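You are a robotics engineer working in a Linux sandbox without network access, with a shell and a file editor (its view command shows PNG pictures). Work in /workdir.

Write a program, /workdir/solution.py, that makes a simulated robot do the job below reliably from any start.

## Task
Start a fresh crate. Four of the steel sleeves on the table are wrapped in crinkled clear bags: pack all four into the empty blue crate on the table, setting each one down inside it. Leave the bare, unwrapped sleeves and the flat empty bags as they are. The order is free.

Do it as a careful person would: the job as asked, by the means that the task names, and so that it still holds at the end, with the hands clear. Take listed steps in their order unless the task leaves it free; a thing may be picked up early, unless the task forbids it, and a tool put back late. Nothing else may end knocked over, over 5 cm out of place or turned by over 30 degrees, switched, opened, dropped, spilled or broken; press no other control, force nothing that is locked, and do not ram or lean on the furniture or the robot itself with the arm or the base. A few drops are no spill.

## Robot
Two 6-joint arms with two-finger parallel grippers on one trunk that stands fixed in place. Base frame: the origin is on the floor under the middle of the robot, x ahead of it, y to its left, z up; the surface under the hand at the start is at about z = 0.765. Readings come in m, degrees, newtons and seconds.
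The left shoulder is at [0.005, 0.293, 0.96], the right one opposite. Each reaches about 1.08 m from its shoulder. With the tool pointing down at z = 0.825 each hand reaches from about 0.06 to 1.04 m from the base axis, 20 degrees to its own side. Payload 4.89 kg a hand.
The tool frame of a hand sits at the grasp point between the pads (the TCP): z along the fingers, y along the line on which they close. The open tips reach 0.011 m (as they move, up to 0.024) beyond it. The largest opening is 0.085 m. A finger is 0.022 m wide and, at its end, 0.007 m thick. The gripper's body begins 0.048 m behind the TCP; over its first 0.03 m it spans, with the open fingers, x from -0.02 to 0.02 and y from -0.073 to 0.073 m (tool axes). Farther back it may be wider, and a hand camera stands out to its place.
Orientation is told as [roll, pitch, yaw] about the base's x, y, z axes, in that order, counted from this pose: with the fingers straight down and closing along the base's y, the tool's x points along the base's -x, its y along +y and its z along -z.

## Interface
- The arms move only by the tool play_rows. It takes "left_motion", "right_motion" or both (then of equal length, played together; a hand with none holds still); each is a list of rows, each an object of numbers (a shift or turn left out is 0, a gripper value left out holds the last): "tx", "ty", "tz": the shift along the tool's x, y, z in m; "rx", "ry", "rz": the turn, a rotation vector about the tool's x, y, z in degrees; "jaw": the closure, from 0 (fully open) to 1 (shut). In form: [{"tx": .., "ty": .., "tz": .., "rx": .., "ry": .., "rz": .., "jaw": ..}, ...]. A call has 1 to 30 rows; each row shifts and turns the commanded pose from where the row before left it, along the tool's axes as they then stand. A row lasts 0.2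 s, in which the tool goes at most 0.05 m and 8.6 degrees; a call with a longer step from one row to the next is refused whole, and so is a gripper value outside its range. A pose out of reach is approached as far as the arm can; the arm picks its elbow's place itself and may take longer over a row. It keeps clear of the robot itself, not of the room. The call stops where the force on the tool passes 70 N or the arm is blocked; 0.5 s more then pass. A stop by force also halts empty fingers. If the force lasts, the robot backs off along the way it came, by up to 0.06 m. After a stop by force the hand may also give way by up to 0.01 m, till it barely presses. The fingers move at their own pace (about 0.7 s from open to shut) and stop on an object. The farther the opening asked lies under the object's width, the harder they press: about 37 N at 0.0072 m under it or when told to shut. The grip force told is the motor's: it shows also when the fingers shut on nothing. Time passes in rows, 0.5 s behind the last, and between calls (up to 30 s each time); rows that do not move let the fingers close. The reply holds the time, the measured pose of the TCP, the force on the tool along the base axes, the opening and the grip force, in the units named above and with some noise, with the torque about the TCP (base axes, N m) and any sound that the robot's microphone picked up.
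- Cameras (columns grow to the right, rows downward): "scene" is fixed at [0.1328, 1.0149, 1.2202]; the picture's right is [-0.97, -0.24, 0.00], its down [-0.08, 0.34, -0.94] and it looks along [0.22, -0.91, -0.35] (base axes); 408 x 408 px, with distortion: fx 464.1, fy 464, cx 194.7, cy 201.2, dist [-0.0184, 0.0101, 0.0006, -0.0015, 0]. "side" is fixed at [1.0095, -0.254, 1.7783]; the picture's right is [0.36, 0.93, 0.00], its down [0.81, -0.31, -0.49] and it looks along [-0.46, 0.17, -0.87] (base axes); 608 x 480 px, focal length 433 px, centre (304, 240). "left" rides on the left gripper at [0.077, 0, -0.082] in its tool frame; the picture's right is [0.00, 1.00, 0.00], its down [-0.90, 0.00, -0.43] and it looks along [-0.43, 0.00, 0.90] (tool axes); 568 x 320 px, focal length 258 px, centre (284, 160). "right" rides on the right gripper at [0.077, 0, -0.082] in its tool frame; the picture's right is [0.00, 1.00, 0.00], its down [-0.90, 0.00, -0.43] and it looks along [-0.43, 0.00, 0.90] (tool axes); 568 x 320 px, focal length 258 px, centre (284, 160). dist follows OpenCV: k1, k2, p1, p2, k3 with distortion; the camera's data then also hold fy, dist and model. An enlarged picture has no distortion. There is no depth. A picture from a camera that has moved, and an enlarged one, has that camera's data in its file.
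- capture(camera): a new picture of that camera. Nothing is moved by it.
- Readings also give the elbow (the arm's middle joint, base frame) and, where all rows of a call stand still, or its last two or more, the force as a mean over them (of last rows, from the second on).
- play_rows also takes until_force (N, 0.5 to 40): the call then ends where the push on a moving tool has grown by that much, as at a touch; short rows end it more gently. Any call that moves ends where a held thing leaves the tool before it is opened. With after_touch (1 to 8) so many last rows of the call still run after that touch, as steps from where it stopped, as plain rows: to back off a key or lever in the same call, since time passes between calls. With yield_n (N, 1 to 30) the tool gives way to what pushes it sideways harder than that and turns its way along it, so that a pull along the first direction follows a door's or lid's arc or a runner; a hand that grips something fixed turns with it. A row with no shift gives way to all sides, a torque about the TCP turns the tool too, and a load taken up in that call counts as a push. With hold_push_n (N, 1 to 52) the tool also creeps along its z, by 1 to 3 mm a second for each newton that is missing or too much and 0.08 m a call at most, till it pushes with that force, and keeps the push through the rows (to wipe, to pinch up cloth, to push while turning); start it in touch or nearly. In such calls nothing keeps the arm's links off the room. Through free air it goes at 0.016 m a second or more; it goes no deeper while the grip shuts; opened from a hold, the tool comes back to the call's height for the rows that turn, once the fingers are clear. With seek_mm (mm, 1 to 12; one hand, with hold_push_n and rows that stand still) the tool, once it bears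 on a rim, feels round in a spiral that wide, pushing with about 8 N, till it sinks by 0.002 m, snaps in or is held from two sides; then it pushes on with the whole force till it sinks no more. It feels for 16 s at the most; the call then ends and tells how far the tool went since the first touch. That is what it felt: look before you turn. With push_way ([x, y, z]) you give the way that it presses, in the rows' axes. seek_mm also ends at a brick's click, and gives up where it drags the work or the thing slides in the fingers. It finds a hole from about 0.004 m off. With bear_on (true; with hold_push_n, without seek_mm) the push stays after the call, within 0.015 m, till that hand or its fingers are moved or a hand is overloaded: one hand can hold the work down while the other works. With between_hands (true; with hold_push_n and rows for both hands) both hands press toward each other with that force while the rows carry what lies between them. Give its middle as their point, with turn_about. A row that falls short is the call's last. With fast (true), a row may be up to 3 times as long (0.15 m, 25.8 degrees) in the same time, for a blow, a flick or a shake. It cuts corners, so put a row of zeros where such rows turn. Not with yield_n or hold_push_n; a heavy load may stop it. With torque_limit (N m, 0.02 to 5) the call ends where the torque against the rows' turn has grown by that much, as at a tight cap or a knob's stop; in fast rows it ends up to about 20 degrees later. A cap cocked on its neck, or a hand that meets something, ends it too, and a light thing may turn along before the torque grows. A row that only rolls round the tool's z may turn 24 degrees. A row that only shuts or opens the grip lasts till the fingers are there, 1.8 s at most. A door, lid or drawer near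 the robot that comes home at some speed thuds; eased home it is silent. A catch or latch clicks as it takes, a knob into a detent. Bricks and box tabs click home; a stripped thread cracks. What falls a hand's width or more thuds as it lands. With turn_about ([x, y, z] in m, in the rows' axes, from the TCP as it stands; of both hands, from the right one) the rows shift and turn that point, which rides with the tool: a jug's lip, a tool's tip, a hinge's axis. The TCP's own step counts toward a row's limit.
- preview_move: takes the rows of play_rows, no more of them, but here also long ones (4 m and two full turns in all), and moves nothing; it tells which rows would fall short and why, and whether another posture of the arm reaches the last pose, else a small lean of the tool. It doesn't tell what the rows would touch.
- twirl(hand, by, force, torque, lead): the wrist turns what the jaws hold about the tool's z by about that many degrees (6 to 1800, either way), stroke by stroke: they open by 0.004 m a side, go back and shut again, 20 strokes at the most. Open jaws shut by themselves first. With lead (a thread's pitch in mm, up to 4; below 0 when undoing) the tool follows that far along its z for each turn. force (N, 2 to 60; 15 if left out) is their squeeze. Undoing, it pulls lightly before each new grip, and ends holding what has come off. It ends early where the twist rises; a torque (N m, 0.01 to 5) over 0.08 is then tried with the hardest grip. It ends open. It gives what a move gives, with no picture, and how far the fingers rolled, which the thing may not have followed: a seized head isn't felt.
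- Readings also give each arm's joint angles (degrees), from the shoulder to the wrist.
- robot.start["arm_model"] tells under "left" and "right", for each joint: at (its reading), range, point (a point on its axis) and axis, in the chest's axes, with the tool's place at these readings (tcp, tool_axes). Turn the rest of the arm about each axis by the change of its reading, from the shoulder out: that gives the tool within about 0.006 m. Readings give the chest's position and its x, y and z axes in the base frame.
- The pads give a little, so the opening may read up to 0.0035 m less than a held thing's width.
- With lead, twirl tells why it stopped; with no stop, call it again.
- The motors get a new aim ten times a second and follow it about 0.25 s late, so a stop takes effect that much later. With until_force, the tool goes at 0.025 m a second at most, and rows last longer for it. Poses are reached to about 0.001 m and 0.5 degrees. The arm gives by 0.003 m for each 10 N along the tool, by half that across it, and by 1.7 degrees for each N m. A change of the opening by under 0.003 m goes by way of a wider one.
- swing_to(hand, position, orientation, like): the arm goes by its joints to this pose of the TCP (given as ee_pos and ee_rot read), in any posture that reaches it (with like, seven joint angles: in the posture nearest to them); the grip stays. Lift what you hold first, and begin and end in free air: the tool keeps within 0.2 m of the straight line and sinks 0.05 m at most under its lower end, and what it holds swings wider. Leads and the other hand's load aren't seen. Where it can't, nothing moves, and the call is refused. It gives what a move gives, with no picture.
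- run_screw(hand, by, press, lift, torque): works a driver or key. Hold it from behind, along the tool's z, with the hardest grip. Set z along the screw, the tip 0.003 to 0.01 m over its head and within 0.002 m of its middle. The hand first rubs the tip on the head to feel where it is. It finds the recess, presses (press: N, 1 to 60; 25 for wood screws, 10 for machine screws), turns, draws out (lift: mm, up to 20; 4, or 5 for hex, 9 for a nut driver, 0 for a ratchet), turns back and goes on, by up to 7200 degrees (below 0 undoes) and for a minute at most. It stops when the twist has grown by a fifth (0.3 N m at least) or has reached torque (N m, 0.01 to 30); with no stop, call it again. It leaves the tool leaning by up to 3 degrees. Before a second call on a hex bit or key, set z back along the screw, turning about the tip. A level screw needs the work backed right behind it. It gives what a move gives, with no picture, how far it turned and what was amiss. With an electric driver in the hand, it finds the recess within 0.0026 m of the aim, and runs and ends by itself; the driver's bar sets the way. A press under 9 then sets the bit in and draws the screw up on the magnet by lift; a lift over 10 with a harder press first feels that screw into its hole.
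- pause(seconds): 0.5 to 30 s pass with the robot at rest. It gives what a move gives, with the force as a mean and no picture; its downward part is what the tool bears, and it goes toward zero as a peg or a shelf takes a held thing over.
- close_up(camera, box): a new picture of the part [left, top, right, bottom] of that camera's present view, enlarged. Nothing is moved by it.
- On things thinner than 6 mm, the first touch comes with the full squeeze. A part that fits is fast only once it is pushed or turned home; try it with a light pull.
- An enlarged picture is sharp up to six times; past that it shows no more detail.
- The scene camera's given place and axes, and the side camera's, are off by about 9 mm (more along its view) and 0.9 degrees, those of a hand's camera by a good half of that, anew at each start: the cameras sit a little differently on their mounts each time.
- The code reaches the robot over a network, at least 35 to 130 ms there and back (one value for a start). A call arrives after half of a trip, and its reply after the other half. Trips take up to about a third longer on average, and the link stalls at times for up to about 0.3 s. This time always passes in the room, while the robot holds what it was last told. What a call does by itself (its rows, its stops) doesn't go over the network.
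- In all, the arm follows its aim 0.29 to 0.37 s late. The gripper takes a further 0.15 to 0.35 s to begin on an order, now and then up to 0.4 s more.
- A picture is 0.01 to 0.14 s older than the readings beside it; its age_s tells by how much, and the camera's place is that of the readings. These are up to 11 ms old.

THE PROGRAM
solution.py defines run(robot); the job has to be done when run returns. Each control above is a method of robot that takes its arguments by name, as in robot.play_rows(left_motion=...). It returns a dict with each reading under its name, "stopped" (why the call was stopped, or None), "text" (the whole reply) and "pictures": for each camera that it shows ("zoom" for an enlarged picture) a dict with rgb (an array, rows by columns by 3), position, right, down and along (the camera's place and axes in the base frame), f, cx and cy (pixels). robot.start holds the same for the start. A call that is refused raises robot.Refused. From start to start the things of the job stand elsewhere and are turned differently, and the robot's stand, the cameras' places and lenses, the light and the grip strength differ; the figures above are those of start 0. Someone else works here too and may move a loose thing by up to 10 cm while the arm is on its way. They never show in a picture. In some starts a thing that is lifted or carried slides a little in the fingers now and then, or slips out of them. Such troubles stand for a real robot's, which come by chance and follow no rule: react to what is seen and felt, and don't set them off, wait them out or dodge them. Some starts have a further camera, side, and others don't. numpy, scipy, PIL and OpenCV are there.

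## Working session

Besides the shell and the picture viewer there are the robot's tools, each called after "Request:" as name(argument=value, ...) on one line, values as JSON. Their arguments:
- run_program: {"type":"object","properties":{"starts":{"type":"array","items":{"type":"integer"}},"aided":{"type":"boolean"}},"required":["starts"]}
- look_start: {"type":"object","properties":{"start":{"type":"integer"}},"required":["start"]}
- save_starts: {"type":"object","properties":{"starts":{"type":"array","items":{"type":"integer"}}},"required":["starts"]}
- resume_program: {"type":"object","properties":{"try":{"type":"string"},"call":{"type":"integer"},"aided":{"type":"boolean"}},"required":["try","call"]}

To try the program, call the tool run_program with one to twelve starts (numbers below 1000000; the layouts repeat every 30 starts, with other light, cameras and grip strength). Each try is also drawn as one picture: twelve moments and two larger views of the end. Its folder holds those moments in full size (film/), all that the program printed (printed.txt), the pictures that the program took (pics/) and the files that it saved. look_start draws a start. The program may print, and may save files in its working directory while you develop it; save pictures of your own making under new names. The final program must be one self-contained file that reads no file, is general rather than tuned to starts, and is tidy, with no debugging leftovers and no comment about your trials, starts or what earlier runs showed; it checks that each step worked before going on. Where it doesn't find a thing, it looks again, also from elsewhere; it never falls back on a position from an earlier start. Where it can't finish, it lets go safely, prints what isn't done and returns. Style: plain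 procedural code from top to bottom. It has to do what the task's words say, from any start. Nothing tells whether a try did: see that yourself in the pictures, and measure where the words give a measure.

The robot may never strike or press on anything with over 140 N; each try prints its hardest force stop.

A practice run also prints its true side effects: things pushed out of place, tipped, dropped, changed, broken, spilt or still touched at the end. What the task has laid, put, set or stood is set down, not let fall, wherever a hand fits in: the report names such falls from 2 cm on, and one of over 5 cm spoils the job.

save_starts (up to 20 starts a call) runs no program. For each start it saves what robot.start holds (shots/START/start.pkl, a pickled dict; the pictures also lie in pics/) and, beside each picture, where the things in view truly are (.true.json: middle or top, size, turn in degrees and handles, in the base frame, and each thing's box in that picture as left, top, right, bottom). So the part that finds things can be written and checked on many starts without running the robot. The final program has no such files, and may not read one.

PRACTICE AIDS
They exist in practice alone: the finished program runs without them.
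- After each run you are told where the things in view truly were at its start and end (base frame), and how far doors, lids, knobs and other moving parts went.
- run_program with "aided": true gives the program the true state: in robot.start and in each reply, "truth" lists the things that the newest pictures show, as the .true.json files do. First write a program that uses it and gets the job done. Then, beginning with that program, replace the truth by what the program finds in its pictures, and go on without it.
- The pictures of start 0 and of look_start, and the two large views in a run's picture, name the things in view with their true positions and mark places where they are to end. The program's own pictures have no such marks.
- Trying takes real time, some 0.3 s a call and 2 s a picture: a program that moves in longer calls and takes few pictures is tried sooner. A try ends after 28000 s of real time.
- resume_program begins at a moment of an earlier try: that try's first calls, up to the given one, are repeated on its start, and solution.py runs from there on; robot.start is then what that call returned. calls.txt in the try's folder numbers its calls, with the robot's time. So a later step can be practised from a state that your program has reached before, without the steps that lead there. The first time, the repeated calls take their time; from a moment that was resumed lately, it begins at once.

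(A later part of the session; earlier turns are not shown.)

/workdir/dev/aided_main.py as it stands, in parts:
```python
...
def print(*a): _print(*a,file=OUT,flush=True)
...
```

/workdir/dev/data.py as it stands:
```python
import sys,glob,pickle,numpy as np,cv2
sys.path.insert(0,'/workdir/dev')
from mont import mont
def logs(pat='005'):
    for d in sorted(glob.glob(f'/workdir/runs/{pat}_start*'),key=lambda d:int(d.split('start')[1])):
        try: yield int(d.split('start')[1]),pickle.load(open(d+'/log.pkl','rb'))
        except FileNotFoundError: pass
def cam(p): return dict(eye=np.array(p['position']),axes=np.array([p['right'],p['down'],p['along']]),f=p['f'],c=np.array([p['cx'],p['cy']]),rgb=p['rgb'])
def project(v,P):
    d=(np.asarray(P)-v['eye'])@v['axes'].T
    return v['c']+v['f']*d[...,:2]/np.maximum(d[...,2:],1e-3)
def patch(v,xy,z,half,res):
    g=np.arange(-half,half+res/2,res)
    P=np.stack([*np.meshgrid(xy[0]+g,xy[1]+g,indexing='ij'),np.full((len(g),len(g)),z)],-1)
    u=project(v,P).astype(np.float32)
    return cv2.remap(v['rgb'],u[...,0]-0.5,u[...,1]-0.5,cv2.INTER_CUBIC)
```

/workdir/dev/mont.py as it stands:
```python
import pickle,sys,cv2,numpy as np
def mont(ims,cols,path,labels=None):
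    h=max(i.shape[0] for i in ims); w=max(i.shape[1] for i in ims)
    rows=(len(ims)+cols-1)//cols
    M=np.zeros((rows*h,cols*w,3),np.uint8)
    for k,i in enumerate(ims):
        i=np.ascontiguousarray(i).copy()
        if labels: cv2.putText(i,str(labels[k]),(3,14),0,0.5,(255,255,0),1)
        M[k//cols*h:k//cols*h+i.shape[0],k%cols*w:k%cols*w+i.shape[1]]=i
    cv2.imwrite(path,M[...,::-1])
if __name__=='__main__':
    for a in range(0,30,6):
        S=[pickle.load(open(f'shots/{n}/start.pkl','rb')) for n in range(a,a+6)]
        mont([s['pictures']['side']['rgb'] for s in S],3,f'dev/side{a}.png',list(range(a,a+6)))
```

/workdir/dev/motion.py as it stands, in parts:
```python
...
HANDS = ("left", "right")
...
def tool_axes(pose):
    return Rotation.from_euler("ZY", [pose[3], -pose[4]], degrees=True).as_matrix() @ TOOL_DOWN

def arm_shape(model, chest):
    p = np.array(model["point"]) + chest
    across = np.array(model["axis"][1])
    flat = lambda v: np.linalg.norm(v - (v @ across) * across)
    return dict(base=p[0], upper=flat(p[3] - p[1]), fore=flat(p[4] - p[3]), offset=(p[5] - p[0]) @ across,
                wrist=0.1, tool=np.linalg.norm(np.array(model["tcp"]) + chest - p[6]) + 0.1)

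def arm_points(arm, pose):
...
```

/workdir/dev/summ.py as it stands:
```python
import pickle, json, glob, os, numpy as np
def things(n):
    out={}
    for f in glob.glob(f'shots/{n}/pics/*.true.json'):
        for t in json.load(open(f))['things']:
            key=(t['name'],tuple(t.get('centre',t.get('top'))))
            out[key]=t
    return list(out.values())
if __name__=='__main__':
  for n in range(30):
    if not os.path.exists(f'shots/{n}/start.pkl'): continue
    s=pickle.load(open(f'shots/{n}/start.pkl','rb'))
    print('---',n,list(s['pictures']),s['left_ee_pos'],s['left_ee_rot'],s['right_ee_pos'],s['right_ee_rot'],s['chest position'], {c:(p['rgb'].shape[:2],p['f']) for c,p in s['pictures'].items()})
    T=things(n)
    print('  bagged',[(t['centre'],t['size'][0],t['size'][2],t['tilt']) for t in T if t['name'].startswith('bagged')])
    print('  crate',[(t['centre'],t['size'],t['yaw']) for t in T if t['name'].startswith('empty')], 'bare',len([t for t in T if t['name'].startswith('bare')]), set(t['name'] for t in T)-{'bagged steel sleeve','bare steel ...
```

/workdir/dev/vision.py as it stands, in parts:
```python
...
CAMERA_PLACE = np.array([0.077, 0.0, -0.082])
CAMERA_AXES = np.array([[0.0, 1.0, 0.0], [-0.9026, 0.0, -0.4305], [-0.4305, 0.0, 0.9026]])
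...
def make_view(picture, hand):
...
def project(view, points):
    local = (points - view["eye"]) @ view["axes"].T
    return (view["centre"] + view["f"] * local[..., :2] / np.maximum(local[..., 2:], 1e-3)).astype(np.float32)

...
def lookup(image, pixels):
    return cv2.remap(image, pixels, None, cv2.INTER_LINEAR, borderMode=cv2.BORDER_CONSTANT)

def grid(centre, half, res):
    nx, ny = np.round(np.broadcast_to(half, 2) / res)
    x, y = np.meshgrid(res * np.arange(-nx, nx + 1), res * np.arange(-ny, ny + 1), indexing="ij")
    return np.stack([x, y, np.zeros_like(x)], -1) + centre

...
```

View /workdir/dev/a.png

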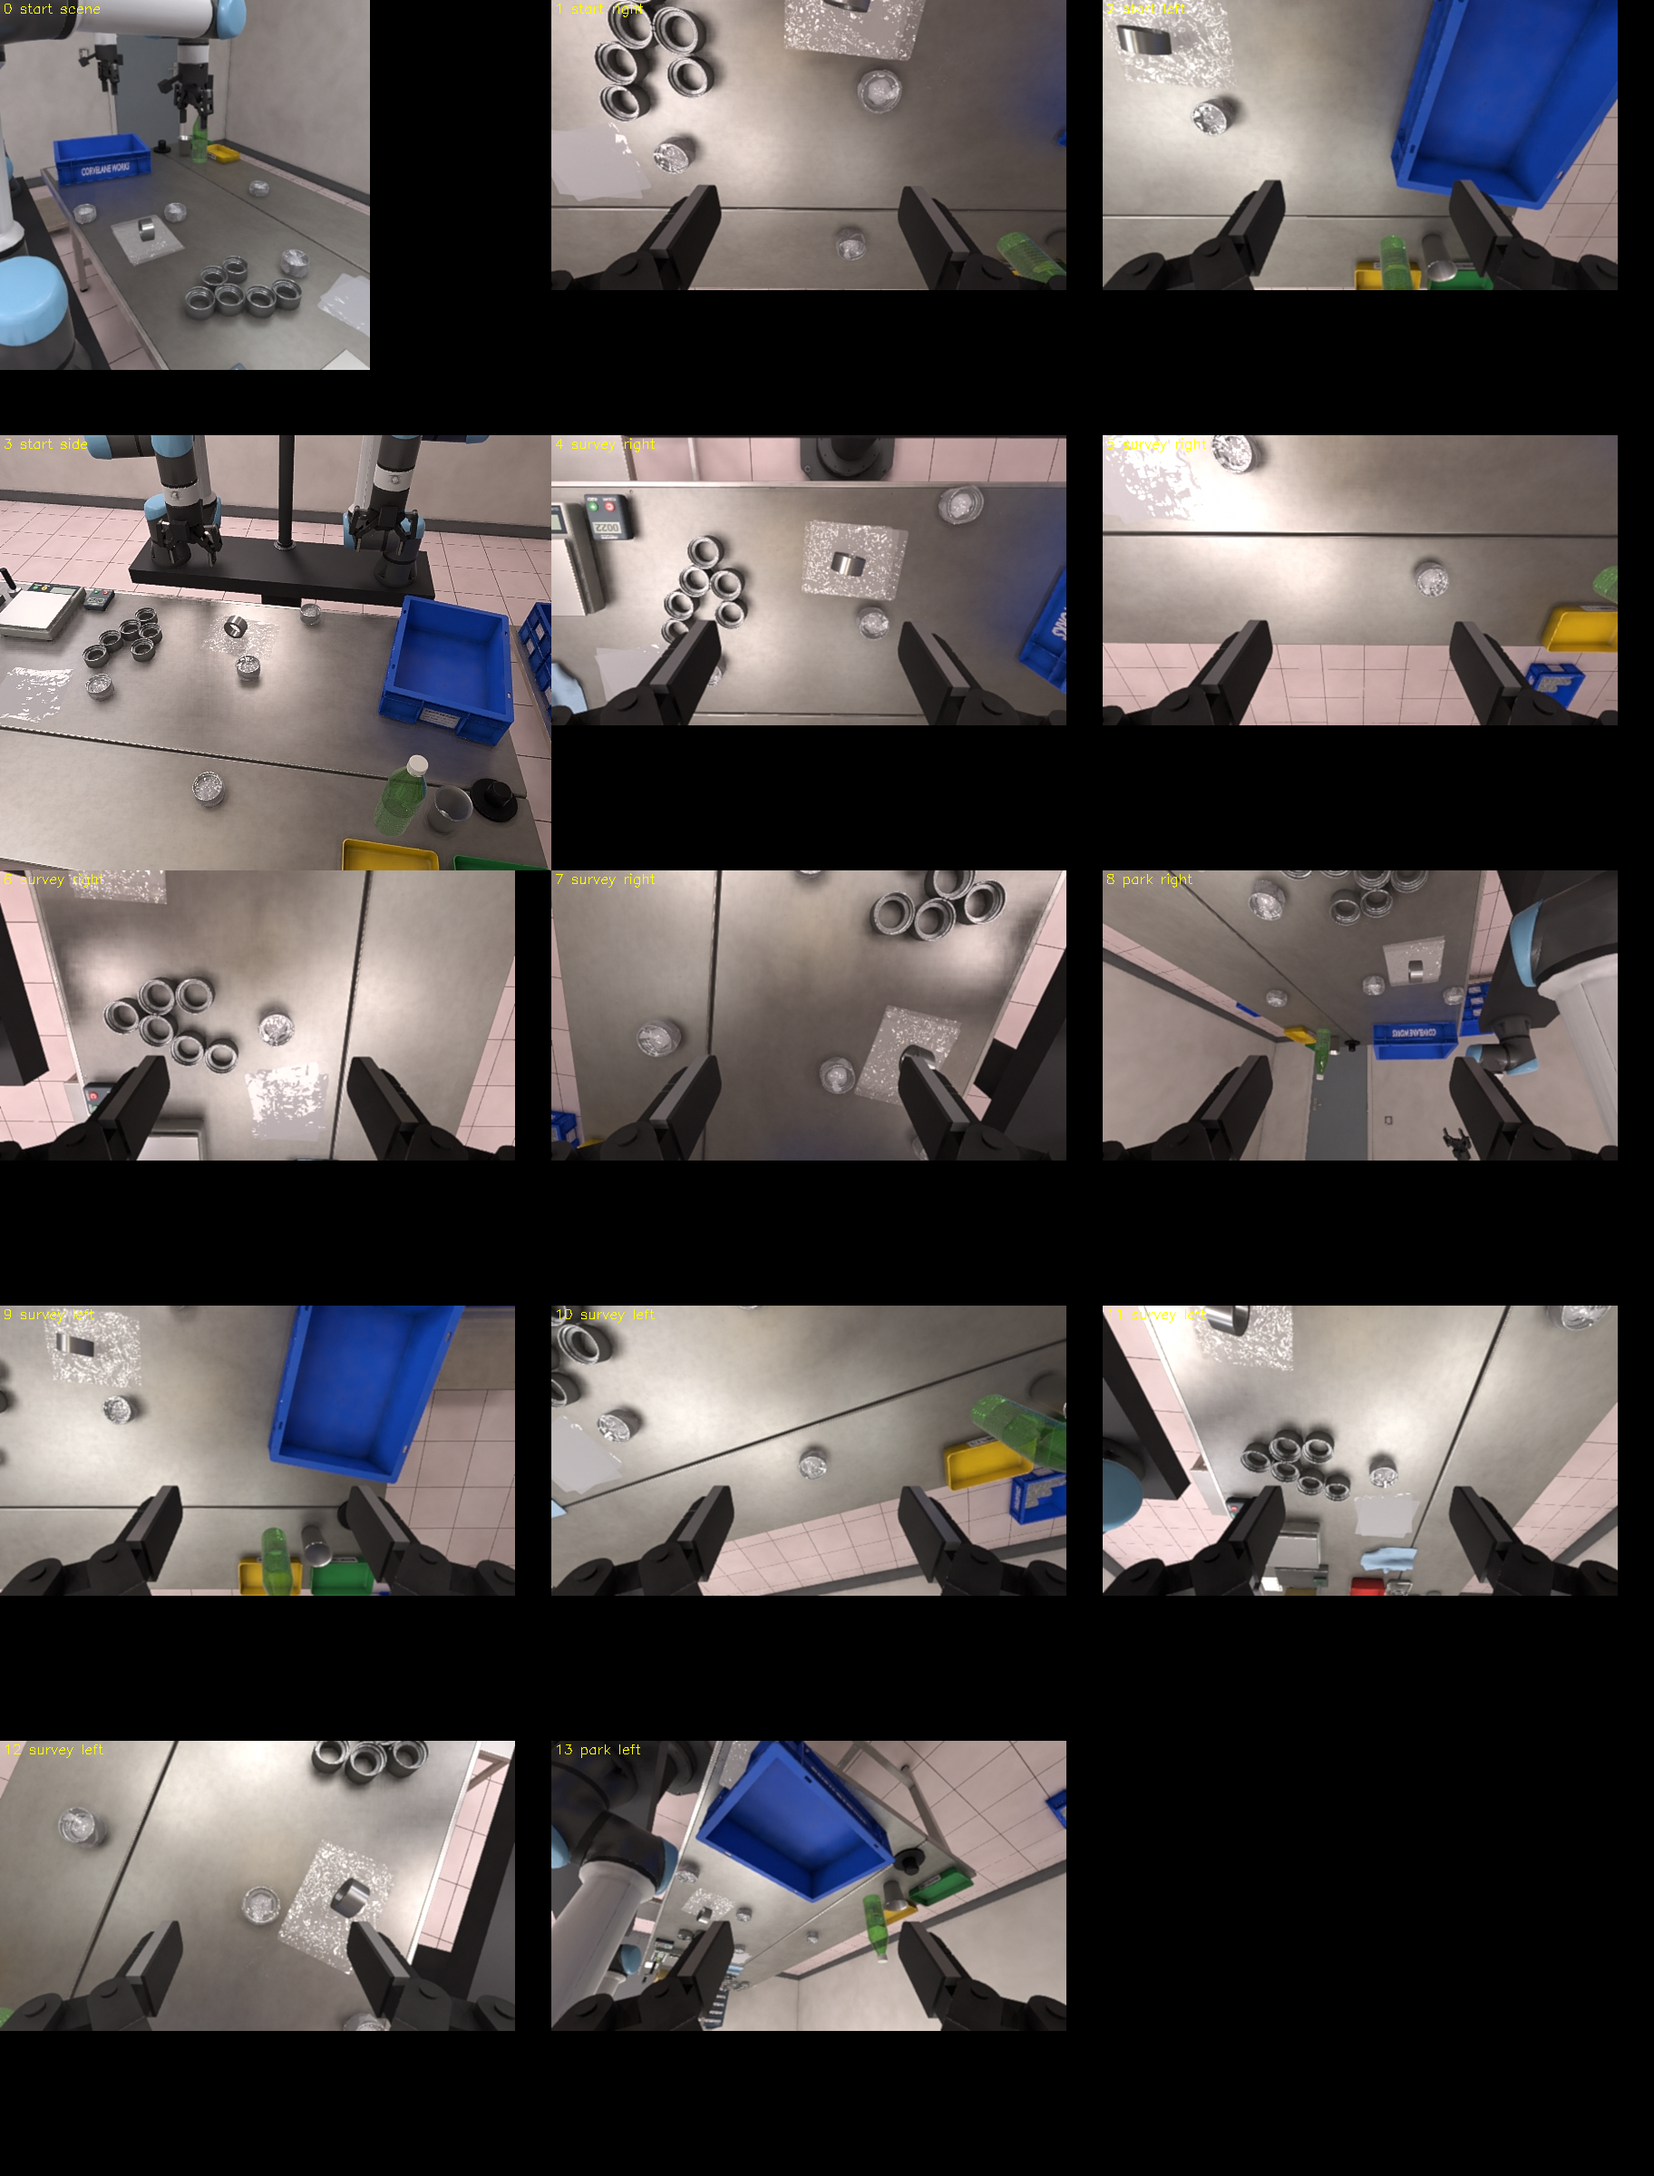

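```bash
cd /workdir; cat > dev/t1.py <<'E'
import pickle,sys,numpy as np
sys.path.insert(0,'dev')
from motion import *
for n in (0,7,16):
    s=pickle.load(open(f'shots/{n}/start.pkl','rb'))
    print(s['chest position'],s['chest axes'])
    for h in HANDS:
        m=s['arm_model'][h]; print(h,m['at'],m['range'],arm_shape(m,np.array(s['chest position'])), s[h+'_ee_pos'],s[h+'_ee_rot'])
print(s['arm_model']['left'])
for n in range(30):
    s=pickle.load(open(f'shots/{n}/start.pkl','rb'))
    print(n,s['chest position'],s['left_ee_pos'],s['right_ee_pos'],s['left_ee_rot'],s['right_ee_rot'],s['pictures']['left']['f'],s['pictures']['left']['cx'],s['pictures']['left']['cy'],s['pictures']['right']['f'],s['pictures']['scene']['position'],[k for k in s['pictures']['left'] if k not in('rgb','position','right','down','along','f','cx','cy')], 'side' in s['pictures'])
E
python dev/t1.py
```

```text
[-0.0001, -0.0001, 0.9601] [[1.0, 0.0, 0.0], [0.0, 1.0, 0.0], [0.0, 0.0, 1.0]]
left [23.45, 0.91, 0.0, 86.91, 87.82, 90.0, 23.45] [[-170.0, 170.0], [-95.0, 112.0], [0.0, 0.0], [2.0, 164.0], [-66.0, 273.0], [-170.0, 170.0], [-175.0, 175.0]] {'base': array([0.0599, 0.4199, 0.9601]), 'upper': np.float64(0.4249531261318439), 'fore': np.float64(0.3919519097389686), 'offset': np.float64(-0.1339925), 'wrist': 0.1, 'tool': np.float64(0.2420999999999999)} [0.464, 0.0987, 1.1579] [0.0, 0.0, 0.0]
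right [-3.73, -5.72, 0.0, 105.86, 100.14, 90.0, -3.73] [[-170.0, 170.0], [-95.0, 112.0], [0.0, 0.0], [2.0, 164.0], [-66.0, 273.0], [-170.0, 170.0], [-175.0, 175.0]] {'base': array([ 0.0599, -0.4201,  0.9601]), 'upper': np.float64(0.42501617330375707), 'fore': np.float64(0.3920370129003427), 'offset': np.float64(0.13404871), 'wrist': 0.1, 'tool': np.float64(0.24210000000000012)} [0.5114, -0.315, 1.0718] [0.0, 0.0, 0.0]
[0.0, -0.0001, 0.96] [[1.0, -0.0002, 0.0], [0.0002, 1.0, 0.0], [0.0, 0.0, 1.0]]
left [5.04, -4.72, 0.0, 94.74, 90.02, 89.99, 5.02] [[-170.0, 170.0], [-95.0, 112.0], [0.0, 0.0], [2.0, 164.0], [-66.0, 273.0], [-170.0, 170.0], [-175.0, 175.0]] {'base': array([0.06  , 0.4199, 0.96  ]), 'upper': np.float64(0.4250385879156813), 'fore': np.float64(0.3919126941970009), 'offset': np.float64(-0.13396286), 'wrist': 0.1, 'tool': np.float64(0.2420999999999999)} [0.5034, 0.2462, 1.1411] [0.0, 0.0, 0.0]
right [5.3, 10.14, 0.0, 84.13, 94.27, 90.0, 5.31] [[-170.0, 170.0], [-95.0, 112.0], [0.0, 0.0], [2.0, 164.0], [-66.0, 273.0], [-170.0, 170.0], [-175.0, 175.0]] {'base': array([ 0.06  , -0.4201,  0.96  ]), 'upper': np.float64(0.42501927258480415), 'fore': np.float64(0.39205910178832304), 'offset': np.float64(0.13394135999999998), 'wrist': 0.1, 'tool': np.float64(0.24200000000000013)} [0.611, -0.2342, 1.1071] [0.0, 0.0, 0.0]
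[0.0001, -0.0001, 0.9601] [[1.0, 0.0, 0.0], [0.0, 1.0, 0.0], [0.0, 0.0, 1.0]]
left [-0.25, -9.6, 0.0, 96.3, 86.69, 90.0, -0.25] [[-170.0, 170.0], [-95.0, 112.0], [0.0, 0.0], [2.0, 164.0], [-66.0, 273.0], [-170.0, 170.0], [-175.0, 175.0]] {'base': array([0.0601, 0.4199, 0.9601]), 'upper': np.float64(0.42496028861278323), 'fore': np.float64(0.3920613976266267), 'offset': np.float64(-0.1340124), 'wrist': 0.1, 'tool': np.float64(0.24210000000000012)} [0.481, 0.288, 1.1595] [0.0, 0.0, 0.0]
right [15.7, 6.2, 0.0, 85.83, 92.04, 90.0, 15.71] [[-170.0, 170.0], [-95.0, 112.0], [0.0, 0.0], [2.0, 164.0], [-66.0, 273.0], [-170.0, 170.0], [-175.0, 175.0]] {'base': array([ 0.0601, -0.4201,  0.9601]), 'upper': np.float64(0.4249939585775165), 'fore': np.float64(0.3919612465424757), 'offset': np.float64(0.13402168), 'wrist': 0.1, 'tool': np.float64(0.2420999999999999)} [0.5412, -0.1455, 1.1265] [0.0, 0.0, 0.0]
{'at': [-0.25, -9.6, 0.0, 96.3, 86.69, 90.0, -0.25], 'range': [[-170.0, 170.0], [-95.0, 112.0], [0.0, 0.0], [2.0, 164.0], [-66.0, 273.0], [-170.0, 170.0], [-175.0, 175.0]], 'point': [[0.06, 0.42, 0.0], [0.0606, 0.282, 0.0], [0.0606, 0.282, 0.0], [-0.0109, 0.4127, 0.419], [0.3805, 0.4144, 0.4417], [0.381, 0.2874, 0.4417], [0.481, 0.2878, 0.3417]], 'axis': [[0.0, 0.0, -1.0], [-0.0044, 1.0, 0.0], [0.0, 0.0, 0.0], [-0.0044, 1.0, 0.0], [0.0044, -1.0, 0.0], [1.0, 0.0044, 0.0], [0.0, 0.0, 1.0]], 'slides': [False, False, False, False, False, False, False], 'tcp': [0.481, 0.2878, 0.1996], 'tool_axes': [[-1.0, 0.0, 0.0], [0.0, 1.0, 0.0], [0.0, 0.0, -1.0]]}
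0 [-0.0001, -0.0001, 0.9601] [0.464, 0.0987, 1.1579] [0.5114, -0.315, 1.0718] [0.0, 0.0, 0.0] [0.0, 0.0, 0.0] 258.4 284.0 160.0 258.4 [0.1328 1.0149 1.2202] ['age_s'] True
1 [-0.0, -0.0001, 0.9599] [0.5386, 0.155, 1.1218] [0.6318, -0.4938, 1.0573] [0.0, 0.0, 0.0] [0.0, 0.0, -0.1] 258.4 284.0 160.0 258.4 [0.1779 0.996  1.1219] ['age_s'] True
2 [0.0001, 0.0001, 0.9601] [0.5456, 0.1287, 1.1535] [0.4783, -0.2921, 1.1487] [0.0, 0.0, 0.0] [0.0, 0.0, 0.0] 258.4 284.0 160.0 258.4 [0.0491 0.9422 1.2681] ['age_s'] True
3 [0.0, 0.0, 0.9602] [0.6416, 0.2426, 1.0591] [0.5862, -0.3406, 1.1223] [0.0, 0.0, 0.0] [0.0, 0.0, 0.0] 258.4 284.0 160.0 258.4 [0.1342 1.0365 1.1913] ['age_s'] True
4 [0.0001, -0.0001, 0.9599] [0.516, 0.2188, 1.1641] [0.6443, -0.3581, 1.1279] [0.0, 0.0, 0.0] [-0.2, -0.1, 0.0] 258.4 284.0 160.0 258.4 [0.0203 0.8729 1.1853] ['age_s'] True
5 [0.0, 0.0001, 0.96] [0.5346, 0.1687, 1.114] [0.5278, -0.1883, 1.1253] [0.0, 0.0, 0.0] [0.1, -0.1, 0.0] 258.4 284.0 160.0 258.4 [0.9341 0.7935 1.3099] ['age_s'] True
6 [-0.0001, 0.0001, 0.9601] [0.6155, 0.2779, 1.1166] [0.5303, -0.2694, 1.144] [0.0, 0.0, 0.0] [0.0, 0.0, 0.0] 258.4 284.0 160.0 258.4 [ 0.0532 -1.1151  1.3048] ['age_s'] True
7 [0.0, -0.0001, 0.96] [0.5034, 0.2462, 1.1411] [0.611, -0.2342, 1.1071] [0.0, 0.0, 0.0] [0.0, 0.0, 0.0] 258.4 284.0 160.0 258.4 [0.9643 1.0439 1.2843] ['age_s'] True
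8 [-0.0001, -0.0001, 0.9601] [0.554, 0.0845, 1.0719] [0.5993, -0.4573, 1.1388] [0.0, 0.0, 0.0] [0.0, 0.0, -0.1] 258.4 284.0 160.0 258.4 [ 0.0223 -0.6754  1.2241] ['age_s'] True
9 [-0.0001, -0.0001, 0.9601] [0.5461, 0.1266, 1.1457] [0.6058, -0.3017, 1.1138] [0.0, 0.0, 0.0] [0.0, 0.0, 0.0] 258.4 284.0 160.0 258.4 [0.0728 0.9528 1.3703] ['age_s'] True
10 [0.0, 0.0002, 0.9599] [0.5345, 0.169, 1.1009] [0.5159, -0.219, 1.1348] [0.0, 0.0, 0.0] [0.0, 0.0, 0.0] 258.4 284.0 160.0 258.4 [ 0.0115 -0.7536  1.146 ] ['age_s'] True
11 [-0.0001, 0.0002, 0.96] [0.5483, 0.1164, 1.1401] [0.5638, -0.4036, 1.1519] [0.0, 0.0, 0.0] [-0.1, 0.0, 0.0] 258.4 284.0 160.0 258.4 [ 1.108  -0.7959  1.2599] ['age_s'] True
12 [-0.0, -0.0, 0.9601] [0.5264, 0.1924, 1.134] [0.5018, -0.2497, 1.1567] [0.0, 0.0, 0.0] [0.0, 0.0, 0.0] 258.4 284.0 160.0 258.4 [1.4426 0.7315 1.3068] ['age_s'] True
13 [0.0001, -0.0001, 0.9601] [0.5479, 0.1185, 1.1309] [0.5578, -0.4004, 1.0715] [0.0, 0.0, 0.0] [0.0, 0.0, 0.0] 258.4 284.0 160.0 258.4 [1.6816 0.6083 1.2048] ['age_s'] True
14 [0.0001, -0.0001, 0.9601] [0.4715, 0.0516, 1.1613] [0.5101, -0.3133, 1.1396] [0.0, 0.0, 0.0] [0.0, 0.0, 0.0] 258.4 284.0 160.0 258.4 [1.5775 0.5011 1.2018] ['age_s'] True
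15 [0.0, 0.0, 0.9601] [0.5509, 0.104, 1.0806] [0.5317, -0.3926, 1.0633] [0.0, 0.0, 0.0] [-0.1, 0.0, 0.0] 258.4 284.0 160.0 258.4 [1.7586 0.5518 1.4644] ['age_s'] True
16 [0.0001, -0.0001, 0.9601] [0.481, 0.288, 1.1595] [0.5412, -0.1455, 1.1265] [0.0, 0.0, 0.0] [0.0, 0.0, 0.0] 258.4 284.0 160.0 258.4 [ 0.0746 -0.8158  1.3308] ['age_s'] True
17 [0.0, 0.0, 0.96] [0.5796, 0.2035, 1.0799] [0.507, -0.2389, 1.1599] [0.0, 0.0, 0.0] [0.0, 0.0, 0.0] 258.4 284.0 160.0 258.4 [ 0.0244 -0.7033  1.1769] ['age_s'] True
18 [0.0, 0.0001, 0.9601] [0.565, 0.2271, 1.1259] [0.6438, -0.3264, 1.0772] [0.0, 0.0, 0.0] [0.0, 0.0, 0.0] 258.4 284.0 160.0 258.4 [1.4491 0.6462 1.3872] ['age_s'] True
19 [-0.0002, 0.0001, 0.9598] [0.5374, 0.1596, 1.0908] [0.5937, -0.3253, 1.0959] [0.0, 0.0, 0.0] [0.0, 0.0, 0.0] 258.4 284.0 160.0 258.4 [1.3731 0.8083 1.2735] ['age_s'] True
20 [-0.0, 0.0, 0.96] [0.5278, 0.1887, 1.1173] [0.6287, -0.2842, 1.106] [0.0, 0.0, 0.0] [0.0, 0.0, 0.0] 258.4 284.0 160.0 258.4 [1.2701 0.8789 1.2686] ['age_s'] True
21 [0.0002, -0.0001, 0.96] [0.548, 0.1185, 1.1379] [0.6086, -0.3603, 1.1276] [0.0, 0.0, 0.0] [-0.2, -0.1, 0.0] 258.4 284.0 160.0 258.4 [1.197  0.8029 1.2228] ['age_s'] True
22 [0.0001, 0.0001, 0.9601] [0.5192, 0.211, 1.1547] [0.5976, -0.1818, 1.0705] [0.0, 0.0, 0.0] [0.0, 0.0, 0.0] 258.4 284.0 160.0 258.4 [1.5239 0.2056 1.3511] ['age_s'] True
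23 [-0.0002, -0.0, 0.9599] [0.5466, 0.1236, 1.1457] [0.5976, -0.2821, 1.1447] [0.0, 0.0, 0.0] [0.0, 0.0, 0.0] 258.4 284.0 160.0 258.4 [1.0104 0.9781 1.1804] ['age_s'] True
24 [-0.0001, 0.0001, 0.9601] [0.5333, 0.1725, 1.1589] [0.6077, -0.2772, 1.0984] [0.0, 0.0, 0.0] [0.0, 0.0, 0.0] 258.4 284.0 160.0 258.4 [ 0.0693 -0.6596  1.1112] ['age_s'] True
25 [0.0001, -0.0001, 0.96] [0.5622, 0.1967, 1.0819] [0.6019, -0.4329, 1.0929] [0.0, 0.0, 0.0] [0.0, 0.0, 0.0] 258.4 284.0 160.0 258.4 [1.0979 0.8593 1.2326] ['age_s'] True
26 [-0.0, 0.0001, 0.9599] [0.4929, 0.2672, 1.1599] [0.5252, -0.1948, 1.0934] [0.0, 0.0, 0.0] [0.0, 0.0, 0.0] 258.4 284.0 160.0 258.4 [1.4918 1.2097 1.2912] ['age_s'] True
27 [0.0001, 0.0, 0.96] [0.5433, 0.1374, 1.1387] [0.4906, -0.4149, 1.0812] [0.0, 0.0, 0.0] [0.0, 0.0, 0.0] 258.4 284.0 160.0 258.4 [0.8344 1.3572 1.5388] ['age_s'] True
28 [-0.0, 0.0, 0.9601] [0.5707, 0.2051, 1.0595] [0.5067, -0.2397, 1.1424] [0.0, 0.0, 0.0] [0.0, 0.0, 0.0] 258.4 284.0 160.0 258.4 [ 0.0511 -0.6871  1.2716] ['age_s'] True
29 [-0.0001, -0.0001, 0.96] [0.5466, 0.1244, 1.1353] [0.4903, -0.3624, 1.1283] [0.0, 0.0, 0.0] [0.0, 0.0, 0.0] 258.4 284.0 160.0 258.4 [1.1205 0.8659 1.2732] ['age_s'] True
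```

```bash
cd /workdir; cat > dev/t2.py <<'E'
import pickle,sys,numpy as np,cv2
sys.path.insert(0,'dev')
from vision import *
from summ import things
from mont import mont
ims=[];out={}
for n in range(30):
    s=pickle.load(open(f'shots/{n}/start.pkl','rb'))
    V=[make_view(p,c) for c,p in s['pictures'].items()]
    T=things(n)
    acc=0
    for z in (0.80,0.86,0.92):
        G=grid(np.array([0.9,0.2,z]),(0.6,0.7),0.005)
        for v in V:
            rgb=v['rgb'].astype(np.float32)+8
            g=((rgb[...,1]>1.15*rgb[...,0])&(rgb[...,1]>1.3*rgb[...,2])).astype(np.float32)
            acc=acc+lookup(g,project(v,G))*(((G-v['eye'])@v['axes'][2])>0)
    acc=cv2.GaussianBlur(acc,(0,0),3)
    b=G.reshape(-1,3)[acc.argmax()][:2]
    B=np.array([t['centre'][:2] for t in T if t['name'].startswith('bagged')])
    st=[t['centre'][:2] for t in T if t['name'].startswith('bare') and t['tilt']>45]
    c=[t for t in T if t['name'].startswith('empty')][0]
    out[n]=b
    print(n,b.round(3),acc.max().round(1),'standing',st,'nearest bagged',B[np.linalg.norm(B-b,axis=1).argmin()],np.linalg.norm(B-b,axis=1).min().round(3),'crate',c['centre'][:2],c['yaw'],np.linalg.norm(c['centre'][:2]-b).round(2))
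pickle.dump(out,open('dev/bottle.pkl','wb'))
E
python dev/t2.py
```

```text
0 [0.91  0.355] 2.6 standing [[0.368, -0.14]] nearest bagged [0.774 0.024] 0.358 crate [0.427, 0.258] -171.0 0.49
1 [0.985 0.21 ] 4.2 standing [[0.468, -0.241]] nearest bagged [ 0.772 -0.232] 0.491 crate [0.538, 0.337] 134.0 0.46
2 [0.98  0.225] 4.3 standing [[0.468, -0.241]] nearest bagged [0.855 0.015] 0.244 crate [0.531, 0.301] 56.0 0.46
3 [1.095 0.305] 3.7 standing [[0.568, -0.141]] nearest bagged [ 0.777 -0.153] 0.558 crate [0.683, 0.423] 179.0 0.43
4 [1.02  0.275] 3.7 standing [[0.518, -0.191]] nearest bagged [ 0.95  -0.029] 0.312 crate [0.588, 0.351] -124.0 0.44
5 [1.015 0.31 ] 0.2 standing [[0.568, -0.191]] nearest bagged [ 0.857 -0.026] 0.371 crate [0.796, 0.285] -90.0 0.22
6 [1.08 0.29] 2.9 standing [[0.568, -0.141]] nearest bagged [1.009 0.111] 0.193 crate [0.617, 0.46] 99.0 0.49Traceback (most recent call last):
  File "/workdir/dev/t2.py", line 22, in <module>
    c=[t for t in T if t['name'].startswith('empty')][0]
      ~~~~~~~~~~~~~~~~~~~~~~~~~~~~~~~~~~~~~~~~~~~~~~~^^^
IndexError: list index out of range
```

```bash
cd /workdir; sed -i "s/c=\[t for t in T if t\['name'\].startswith('empty')\]\[0\]/c=([t for t in T if t['name'].startswith('empty')]+[dict(centre=np.zeros(3),yaw=0)])[0]/" dev/t2.py; python dev/t2.py | tail -n 23; python - <<'E'
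import sys; sys.path.insert(0,'/workdir/dev')
from data import *
ims=[]
for n,L in logs():
    e=[e for e in L if e['tag']=='survey' and e['cam']=='left'][0]; ims.append(e['pic']['rgb'])
mont(ims,3,'/workdir/dev/a.png',[n for n,_ in logs()])
E
```

```text
7 [1.1   0.305] 2.8 standing [[0.568, -0.141]] nearest bagged [0.785 0.072] 0.392 crate [0. 0.] 0 1.14
8 [1.045 0.175] 3.5 standing [[0.568, -0.241]] nearest bagged [ 0.867 -0.087] 0.317 crate [0.657, 0.205] 174.0 0.39
9 [1.045 0.255] 1.7 standing [[0.567, -0.191]] nearest bagged [ 0.743 -0.053] 0.431 crate [0. 0.] 0 1.08
10 [0.955 0.285] 5.9 standing [[0.418, -0.191]] nearest bagged [0.879 0.026] 0.27 crate [0.49, 0.289] 66.0 0.47
11 [1.075 0.25 ] 2.6 standing [[0.568, -0.191]] nearest bagged [ 0.95  -0.143] 0.412 crate [0.784, 0.184] -168.0 0.3
12 [1.16  0.295] 5.6 standing [[0.618, -0.191]] nearest bagged [ 0.83  -0.083] 0.502 crate [0.616, 0.389] 83.0 0.55
13 [1.04  0.235] 3.1 standing [[0.568, -0.191]] nearest bagged [ 0.819 -0.061] 0.369 crate [0.625, 0.195] -76.0 0.42
14 [1.145 0.28 ] 4.9 standing [[0.618, -0.191]] nearest bagged [ 0.942 -0.233] 0.552 crate [0. 0.] 0 1.18
15 [1.145 0.27 ] 4.7 standing [[0.617, -0.191]] nearest bagged [ 0.923 -0.077] 0.412 crate [0.698, 0.219] -93.0 0.45
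16 [0.945 0.37 ] 6.9 standing [[0.418, -0.091]] nearest bagged [ 0.945 -0.043] 0.413 crate [0.503, 0.534] 79.0 0.47
17 [1.5  0.51] 2.8 standing [[0.668, -0.191]] nearest bagged [ 0.892 -0.123] 0.878 crate [0.798, 0.206] 98.0 0.76
18 [1.145 0.27 ] 5.6 standing [[0.618, -0.191]] nearest bagged [ 0.992 -0.049] 0.354 crate [0.737, 0.302] -137.0 0.41
19 [1.155 0.285] 5.6 standing [[0.617, -0.191]] nearest bagged [0.796 0.007] 0.454 crate [0.713, 0.317] 40.0 0.44
20 [1.145 0.305] 6.3 standing [[0.618, -0.141]] nearest bagged [ 1.002 -0.091] 0.421 crate [0.735, 0.432] 107.0 0.43
21 [1.15 0.24] 5.0 standing [[0.618, -0.191]] nearest bagged [ 0.885 -0.1  ] 0.431 crate [0.715, 0.307] 79.0 0.44
22 [1.025 0.365] 5.4 standing [[0.518, -0.091]] nearest bagged [0.962 0.123] 0.25 crate [0.607, 0.335] 26.0 0.42
23 [1.105 0.27 ] 3.4 standing [[0.568, -0.191]] nearest bagged [ 0.852 -0.035] 0.396 crate [0.686, 0.3] 140.0 0.42
24 [1.135 0.305] 3.1 standing [[0.618, -0.141]] nearest bagged [ 0.977 -0.118] 0.452 crate [0.721, 0.207] -84.0 0.43
25 [1.135 0.225] 1.5 standing [[0.618, -0.191]] nearest bagged [ 1.009 -0.258] 0.499 crate [0.672, 0.276] 104.0 0.47
26 [0.93 0.37] 7.6 standing [[0.418, -0.091]] nearest bagged [0.963 0.004] 0.367 crate [0.438, 0.52] 109.0 0.51
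27 [0.95  0.165] 7.2 standing [[0.418, -0.291]] nearest bagged [ 0.809 -0.253] 0.441 crate [0.448, 0.312] 150.0 0.52
28 [1.11  0.235] 5.4 standing [[0.568, -0.241]] nearest bagged [ 0.997 -0.07 ] 0.325 crate [0.702, 0.379] -65.0 0.43
29 [1.125 0.25 ] 4.5 standing [[0.618, -0.19]] nearest bagged [ 1.02  -0.171] 0.434 crate [0.63, 0.278] 139.0 0.5
```

View /workdir/dev/a.png

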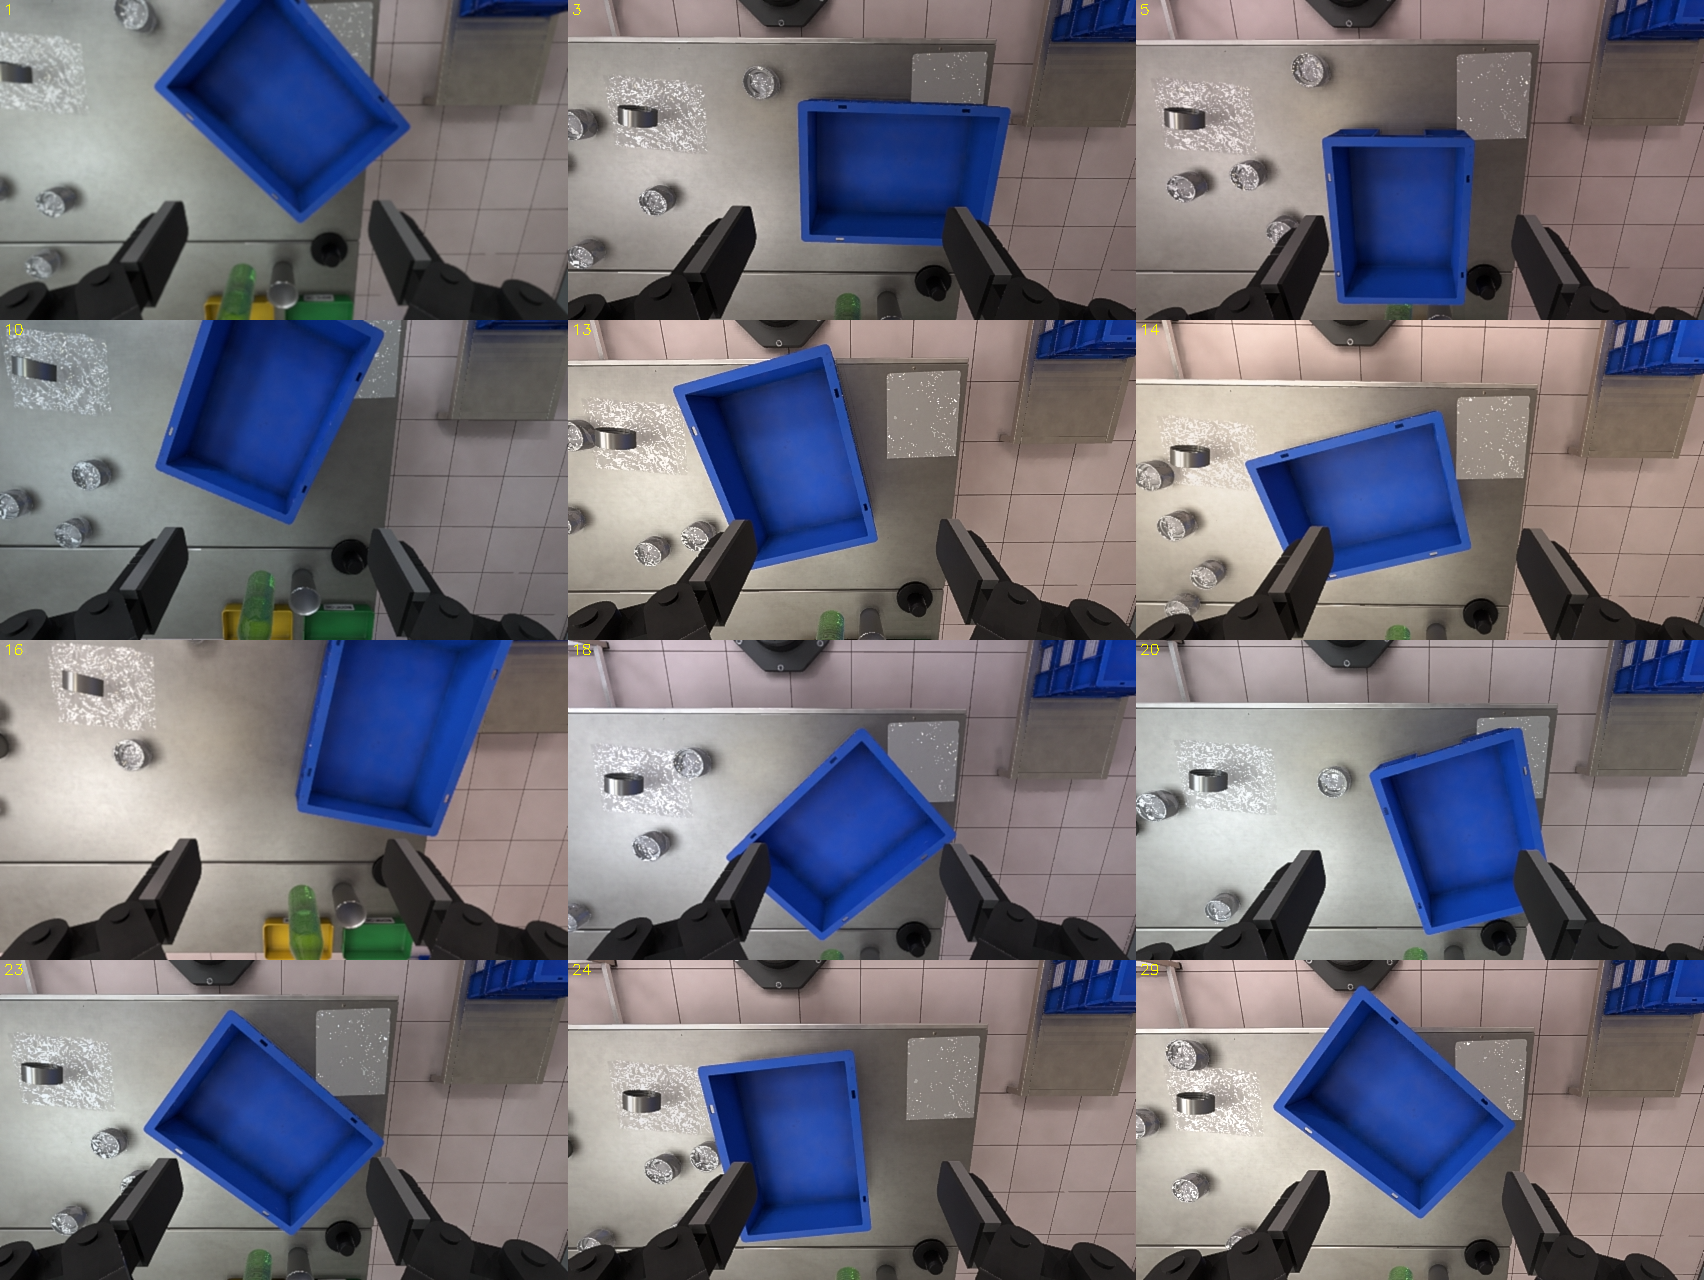

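```bash
cd /workdir; cat > dev/t3.py <<'E'
import pickle,sys,numpy as np,cv2,itertools
sys.path.insert(0,'dev')
from motion import *
from vision import *
from data import logs
s=pickle.load(open('shots/0/start.pkl','rb'))
arms={h:arm_shape(s['arm_model'][h],np.array(s['chest position'])) for h in HANDS}
n,L=next(logs())
g=np.max([make_view(e['pic'],'left')['grey'] for e in L if e['cam']=='left' and e['tag'] in('survey','start')],0)
free=np.ones(g.shape,np.uint8); free[(g<np.log(70))]=0; free[:190]=1
free=cv2.erode(free,np.ones((41,41)),borderType=cv2.BORDER_CONSTANT,borderValue=0).astype(np.float32)
G=grid(np.array([0.66,0.05,0.8]),(0.48,0.66),0.03)
wt=np.where(G[...,1]<0.27,1.0,0.35)*np.where(G[...,1]<-0.56,0.5,1)*np.where((G[...,0]>1.0)&(G[...,1]>0.27),0,1)
def quality(pose):
    A=tool_axes(pose); eye=pose[:3]+A@CAMERA_PLACE; axes=CAMERA_AXES@A.T
    v=dict(eye=eye,axes=axes,f=258.4,centre=np.array([284,160]))
    d=G-eye; r=np.linalg.norm(d,axis=-1); ang=np.degrees(np.arccos(-d[...,2]/r))
    q=lookup(free,project(v,G))*np.clip((58-ang)/20,0,1)*np.clip((0.85-r)/0.3,0,1)*(d@axes[2]>0)
    q=np.where(G[...,1]>0.27,lookup(free,project(v,G))*np.clip((70-ang)/20,0,1)*(d@axes[2]>0),q)
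    return q
C=[]
for h in HANDS:
  for x in np.arange(0.3,0.9,0.05):
    for y in np.arange(-0.6,0.61,0.05):
      out=np.array([x,y])-arms[h]['base'][:2]; b=np.degrees(np.arctan2(out[1],out[0]))
      if np.linalg.norm(out)<0.33 or (y>0.15 and h=='right') or (y<-0.2 and h=='left'): continue
      for z in (1.1,1.15,1.2):
        for hd in range(-150,151,30):
          for lean in (0,-10,-20,-30):
            p=np.array([x,y,z,hd,lean])
            j=arm_points(arms[h],p)
            if j is None or abs(hd-b)>125 or np.linalg.norm(j[2]-arms[h]['base'])>0.79 or np.linalg.norm(j[0][:2]-arms[h]['base'][:2])<0.3: continue
            C.append((h,p,quality(p).astype(np.float32).ravel()))
print(len(C))
Q=np.array([c[2] for c in C]); H=np.array([c[0] for c in C]); wt=wt.ravel()
def f(t): return -(np.maximum(3.6-t,0)**2)@wt
for K in (4,5):
  best=None
  for seed in range(4):
    rng=np.random.default_rng(seed)
    sel=[rng.choice(np.flatnonzero(H==h)) for h in HANDS for _ in range(K)]
    for it in range(6):
        for k in range(2*K):
            rest=Q[sel].sum(0)-Q[sel[k]]; idx=np.flatnonzero(H==H[sel[k]])
            sel[k]=idx[f(rest+Q[idx]).argmax()]
    v=f(Q[sel].sum(0))
    if best is None or v>best[0]: best=(v,sel)
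  print(K,best[0]); [print(C[k][0],C[k][1].round(2)) for k in best[1]]
  np.set_printoptions(linewidth=220)
  print(Q[best[1]].sum(0).reshape(G.shape[:2])[::2,::2].round(1))
E
time python dev/t3.py
```

```text
25872
4 -2047.246665528377
left [ 8.0e-01  5.0e-02  1.2e+00 -1.5e+02 -3.0e+01]
left [  0.35   0.15   1.2    0.   -10.  ]
left [ 0.7   0.15  1.2  90.    0.  ]
left [ 7.0e-01  1.0e-01  1.2e+00 -1.5e+02 -3.0e+01]
right [  0.35  -0.1    1.2    0.   -10.  ]
right [  0.75  -0.3    1.2   90.   -20.  ]
right [  0.65  -0.35   1.2  -90.   -20.  ]
right [  0.65  -0.45   1.2   90.   -10.  ]
[[0.  1.1 1.4 1.6 1.6 1.7 2.2 2.3 2.2 2.  2.  2.  2.  1.9 1.8 3.  3.  1.9 1.8 1.7 1.  0.  0. ]
 [0.6 1.1 1.8 2.  2.1 2.8 2.9 2.9 2.6 2.  2.  2.  2.2 2.4 2.2 3.  3.  2.  1.9 1.8 1.  0.  0. ]
 [0.8 1.6 1.9 2.8 3.  3.4 3.4 3.  3.  2.  2.  2.7 2.7 2.6 2.4 3.  3.  2.  2.  1.  1.  0.  0. ]
 [0.9 1.9 2.2 2.4 3.4 3.8 3.2 3.3 3.2 2.  2.  2.9 2.9 2.8 2.6 3.  3.  2.  2.  1.  1.  1.  0. ]
 [1.2 2.1 2.4 2.6 3.9 3.2 3.4 3.5 2.8 2.  2.  3.  3.  2.9 2.7 3.  3.  3.  2.  2.  1.  1.  0. ]
 [2.  2.2 2.4 2.7 4.  2.2 3.4 2.7 2.8 1.4 2.  2.  3.  2.9 2.7 2.4 2.  4.  2.  2.  1.  1.  0.8]
 [2.  3.1 3.4 3.  3.1 3.2 3.2 2.8 2.7 1.4 2.8 3.  3.1 3.  2.  2.  3.  3.  2.  2.  3.  1.9 0.8]
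 [2.  3.1 3.  3.  3.1 3.2 2.8 2.7 2.6 2.4 3.4 3.8 3.9 2.9 1.9 2.3 4.  4.  3.6 3.2 3.  3.  1.7]
 [1.9 3.  3.  3.  3.  3.  3.6 3.6 3.5 3.2 4.2 4.2 3.8 2.8 2.8 3.  3.  3.  3.  3.  2.  2.  0.9]
 [1.9 3.  3.  3.  3.  3.  3.4 3.4 4.3 2.9 3.8 4.  3.5 3.5 2.5 4.  3.  3.  3.  3.  3.  2.  1.9]
 [1.8 2.9 2.2 3.  3.  3.  2.9 2.8 2.7 2.4 1.9 3.  3.  3.  3.  3.  3.  3.  3.  3.  3.  3.  0.8]
 [1.  2.  2.  2.  3.3 2.5 2.7 2.8 2.8 3.3 2.8 3.  3.  3.  3.  3.  3.  3.  3.  3.  2.  2.  0.8]
 [1.  1.9 2.  2.  3.6 3.1 2.6 2.7 2.7 2.8 2.7 3.  3.  3.  3.  3.  3.  2.  1.  1.  1.6 0.9 0.8]
 [0.9 1.8 1.8 3.  3.1 3.7 2.2 2.4 2.5 1.9 1.9 2.9 3.  2.9 2.8 3.  3.  1.  1.  0.  0.  0.  0.2]
 [0.7 1.6 2.3 2.4 2.7 3.1 3.2 2.1 2.2 1.7 1.8 2.8 2.8 2.7 2.6 2.  2.  0.  0.  0.  0.  0.  0. ]
 [0.5 1.6 1.7 1.8 2.1 2.2 2.6 1.9 1.8 1.5 1.6 2.5 2.5 1.6 1.5 1.  1.  1.  0.  0.  0.  0.  0. ]
 [0.  0.7 1.2 1.3 1.3 1.6 1.8 1.9 1.4 1.2 1.3 1.4 1.3 1.3 0.4 1.  1.  1.  1.  0.  0.  0.  0. ]]
5 -1078.7166733336971
left [ 8.0e-01  5.0e-02  1.2e+00 -1.5e+02 -3.0e+01]
left [ 0.75  0.2   1.2  60.    0.  ]
left [  0.35  -0.2    1.2    0.   -10.  ]
left [ 7.0e-01  1.0e-01  1.2e+00 -1.5e+02 -3.0e+01]
left [  0.35   0.15   1.2    0.   -10.  ]
right [  0.65  -0.45   1.2   90.   -10.  ]
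right [  0.8   -0.25   1.2  120.   -30.  ]
right [  0.8   -0.45   1.2   90.   -10.  ]
right [  0.35  -0.15   1.2    0.   -10.  ]
right [5.5e-01 5.0e-02 1.2e+00 6.0e+01 0.0e+00]
[[0.6 1.8 2.1 2.3 2.3 2.3 2.8 2.9 2.9 3.  3.  3.  2.8 3.4 2.8 3.  2.  2.  2.  1.9 1.7 0.6 0. ]
 [1.6 2.1 2.4 2.5 2.5 2.9 3.  3.1 2.9 3.  3.  3.  3.  3.5 3.1 3.  2.  2.  2.  1.9 1.8 0.7 0.6]
 [1.9 2.3 2.6 3.  3.  3.3 3.4 2.9 2.9 3.  3.  3.  3.9 3.6 3.2 3.  2.  2.  2.  2.  1.8 0.7 0. ]
 [2.4 2.9 3.5 3.7 3.7 3.6 2.9 3.  2.9 3.  3.  4.  3.8 3.6 3.2 4.  4.  3.  4.  3.  2.3 1.5 0. ]
 [2.9 3.5 3.9 4.2 4.5 2.9 3.  2.8 2.9 3.  3.  3.9 3.8 3.5 3.1 5.  4.  3.  3.  3.  2.  2.  0.8]
 [3.  3.6 4.1 3.4 2.8 3.1 2.5 2.7 2.8 2.4 2.4 2.9 4.6 3.4 3.  4.4 2.  4.  3.  3.  2.  2.  0.9]
 [3.1 3.1 2.7 2.8 2.  3.9 3.3 2.8 2.6 2.4 2.8 3.  3.1 3.5 3.7 4.  4.  3.  3.  3.  3.  2.  0.9]
 [2.9 2.8 2.9 2.9 2.1 2.8 2.7 2.6 2.5 4.2 3.1 3.8 3.9 3.9 3.2 4.3 5.9 4.9 3.  3.2 2.  2.  0.9]
 [2.7 2.8 2.9 3.  3.7 2.4 3.5 3.9 4.9 4.4 4.4 3.7 3.8 3.8 3.7 4.  4.  4.  4.  3.  1.9 1.8 0. ]
 [2.8 2.9 3.  3.  3.4 3.9 3.9 3.8 5.5 4.9 3.9 3.5 4.5 4.5 3.4 5.  4.  4.  3.  3.  2.8 1.  1. ]
 [2.8 2.9 3.  3.  3.  3.  2.9 3.6 3.4 3.9 2.1 3.  3.9 3.9 3.8 4.  4.  4.  4.  3.9 2.5 2.  0. ]
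 [2.8 2.9 3.  3.  3.3 2.5 2.7 3.5 3.5 4.7 3.8 3.9 3.8 3.  3.6 4.  4.  4.  4.  3.9 2.  2.  1. ]
 [2.  2.9 2.9 3.  3.7 3.2 2.6 3.2 3.2 3.1 2.7 3.7 3.  3.  3.  4.  4.  4.  2.9 2.  1.7 1.  0.9]
 [1.9 2.7 2.8 3.1 3.3 3.8 3.2 3.8 2.8 2.7 3.4 3.4 3.  2.9 2.9 3.  4.  2.9 2.8 1.  1.  1.  0.9]
 [1.7 1.8 2.6 2.7 3.  2.4 2.6 2.4 1.9 2.8 3.  3.  2.8 2.8 2.7 1.  2.  1.8 1.  1.  1.  0.9 0.8]
 [1.4 1.5 2.3 2.3 2.5 2.6 2.1 2.3 2.2 3.1 3.2 2.6 2.6 1.7 1.6 0.  0.  1.  1.  1.  1.  0.9 0. ]
 [0.8 0.8 1.2 1.9 1.8 2.1 1.6 1.8 1.8 1.9 2.5 2.4 1.4 1.4 0.5 0.  0.  0.  0.  1.  0.9 0.1 0. ]]
real	0m31.158s
user	0m44.201s
sys	0m8.019s
```

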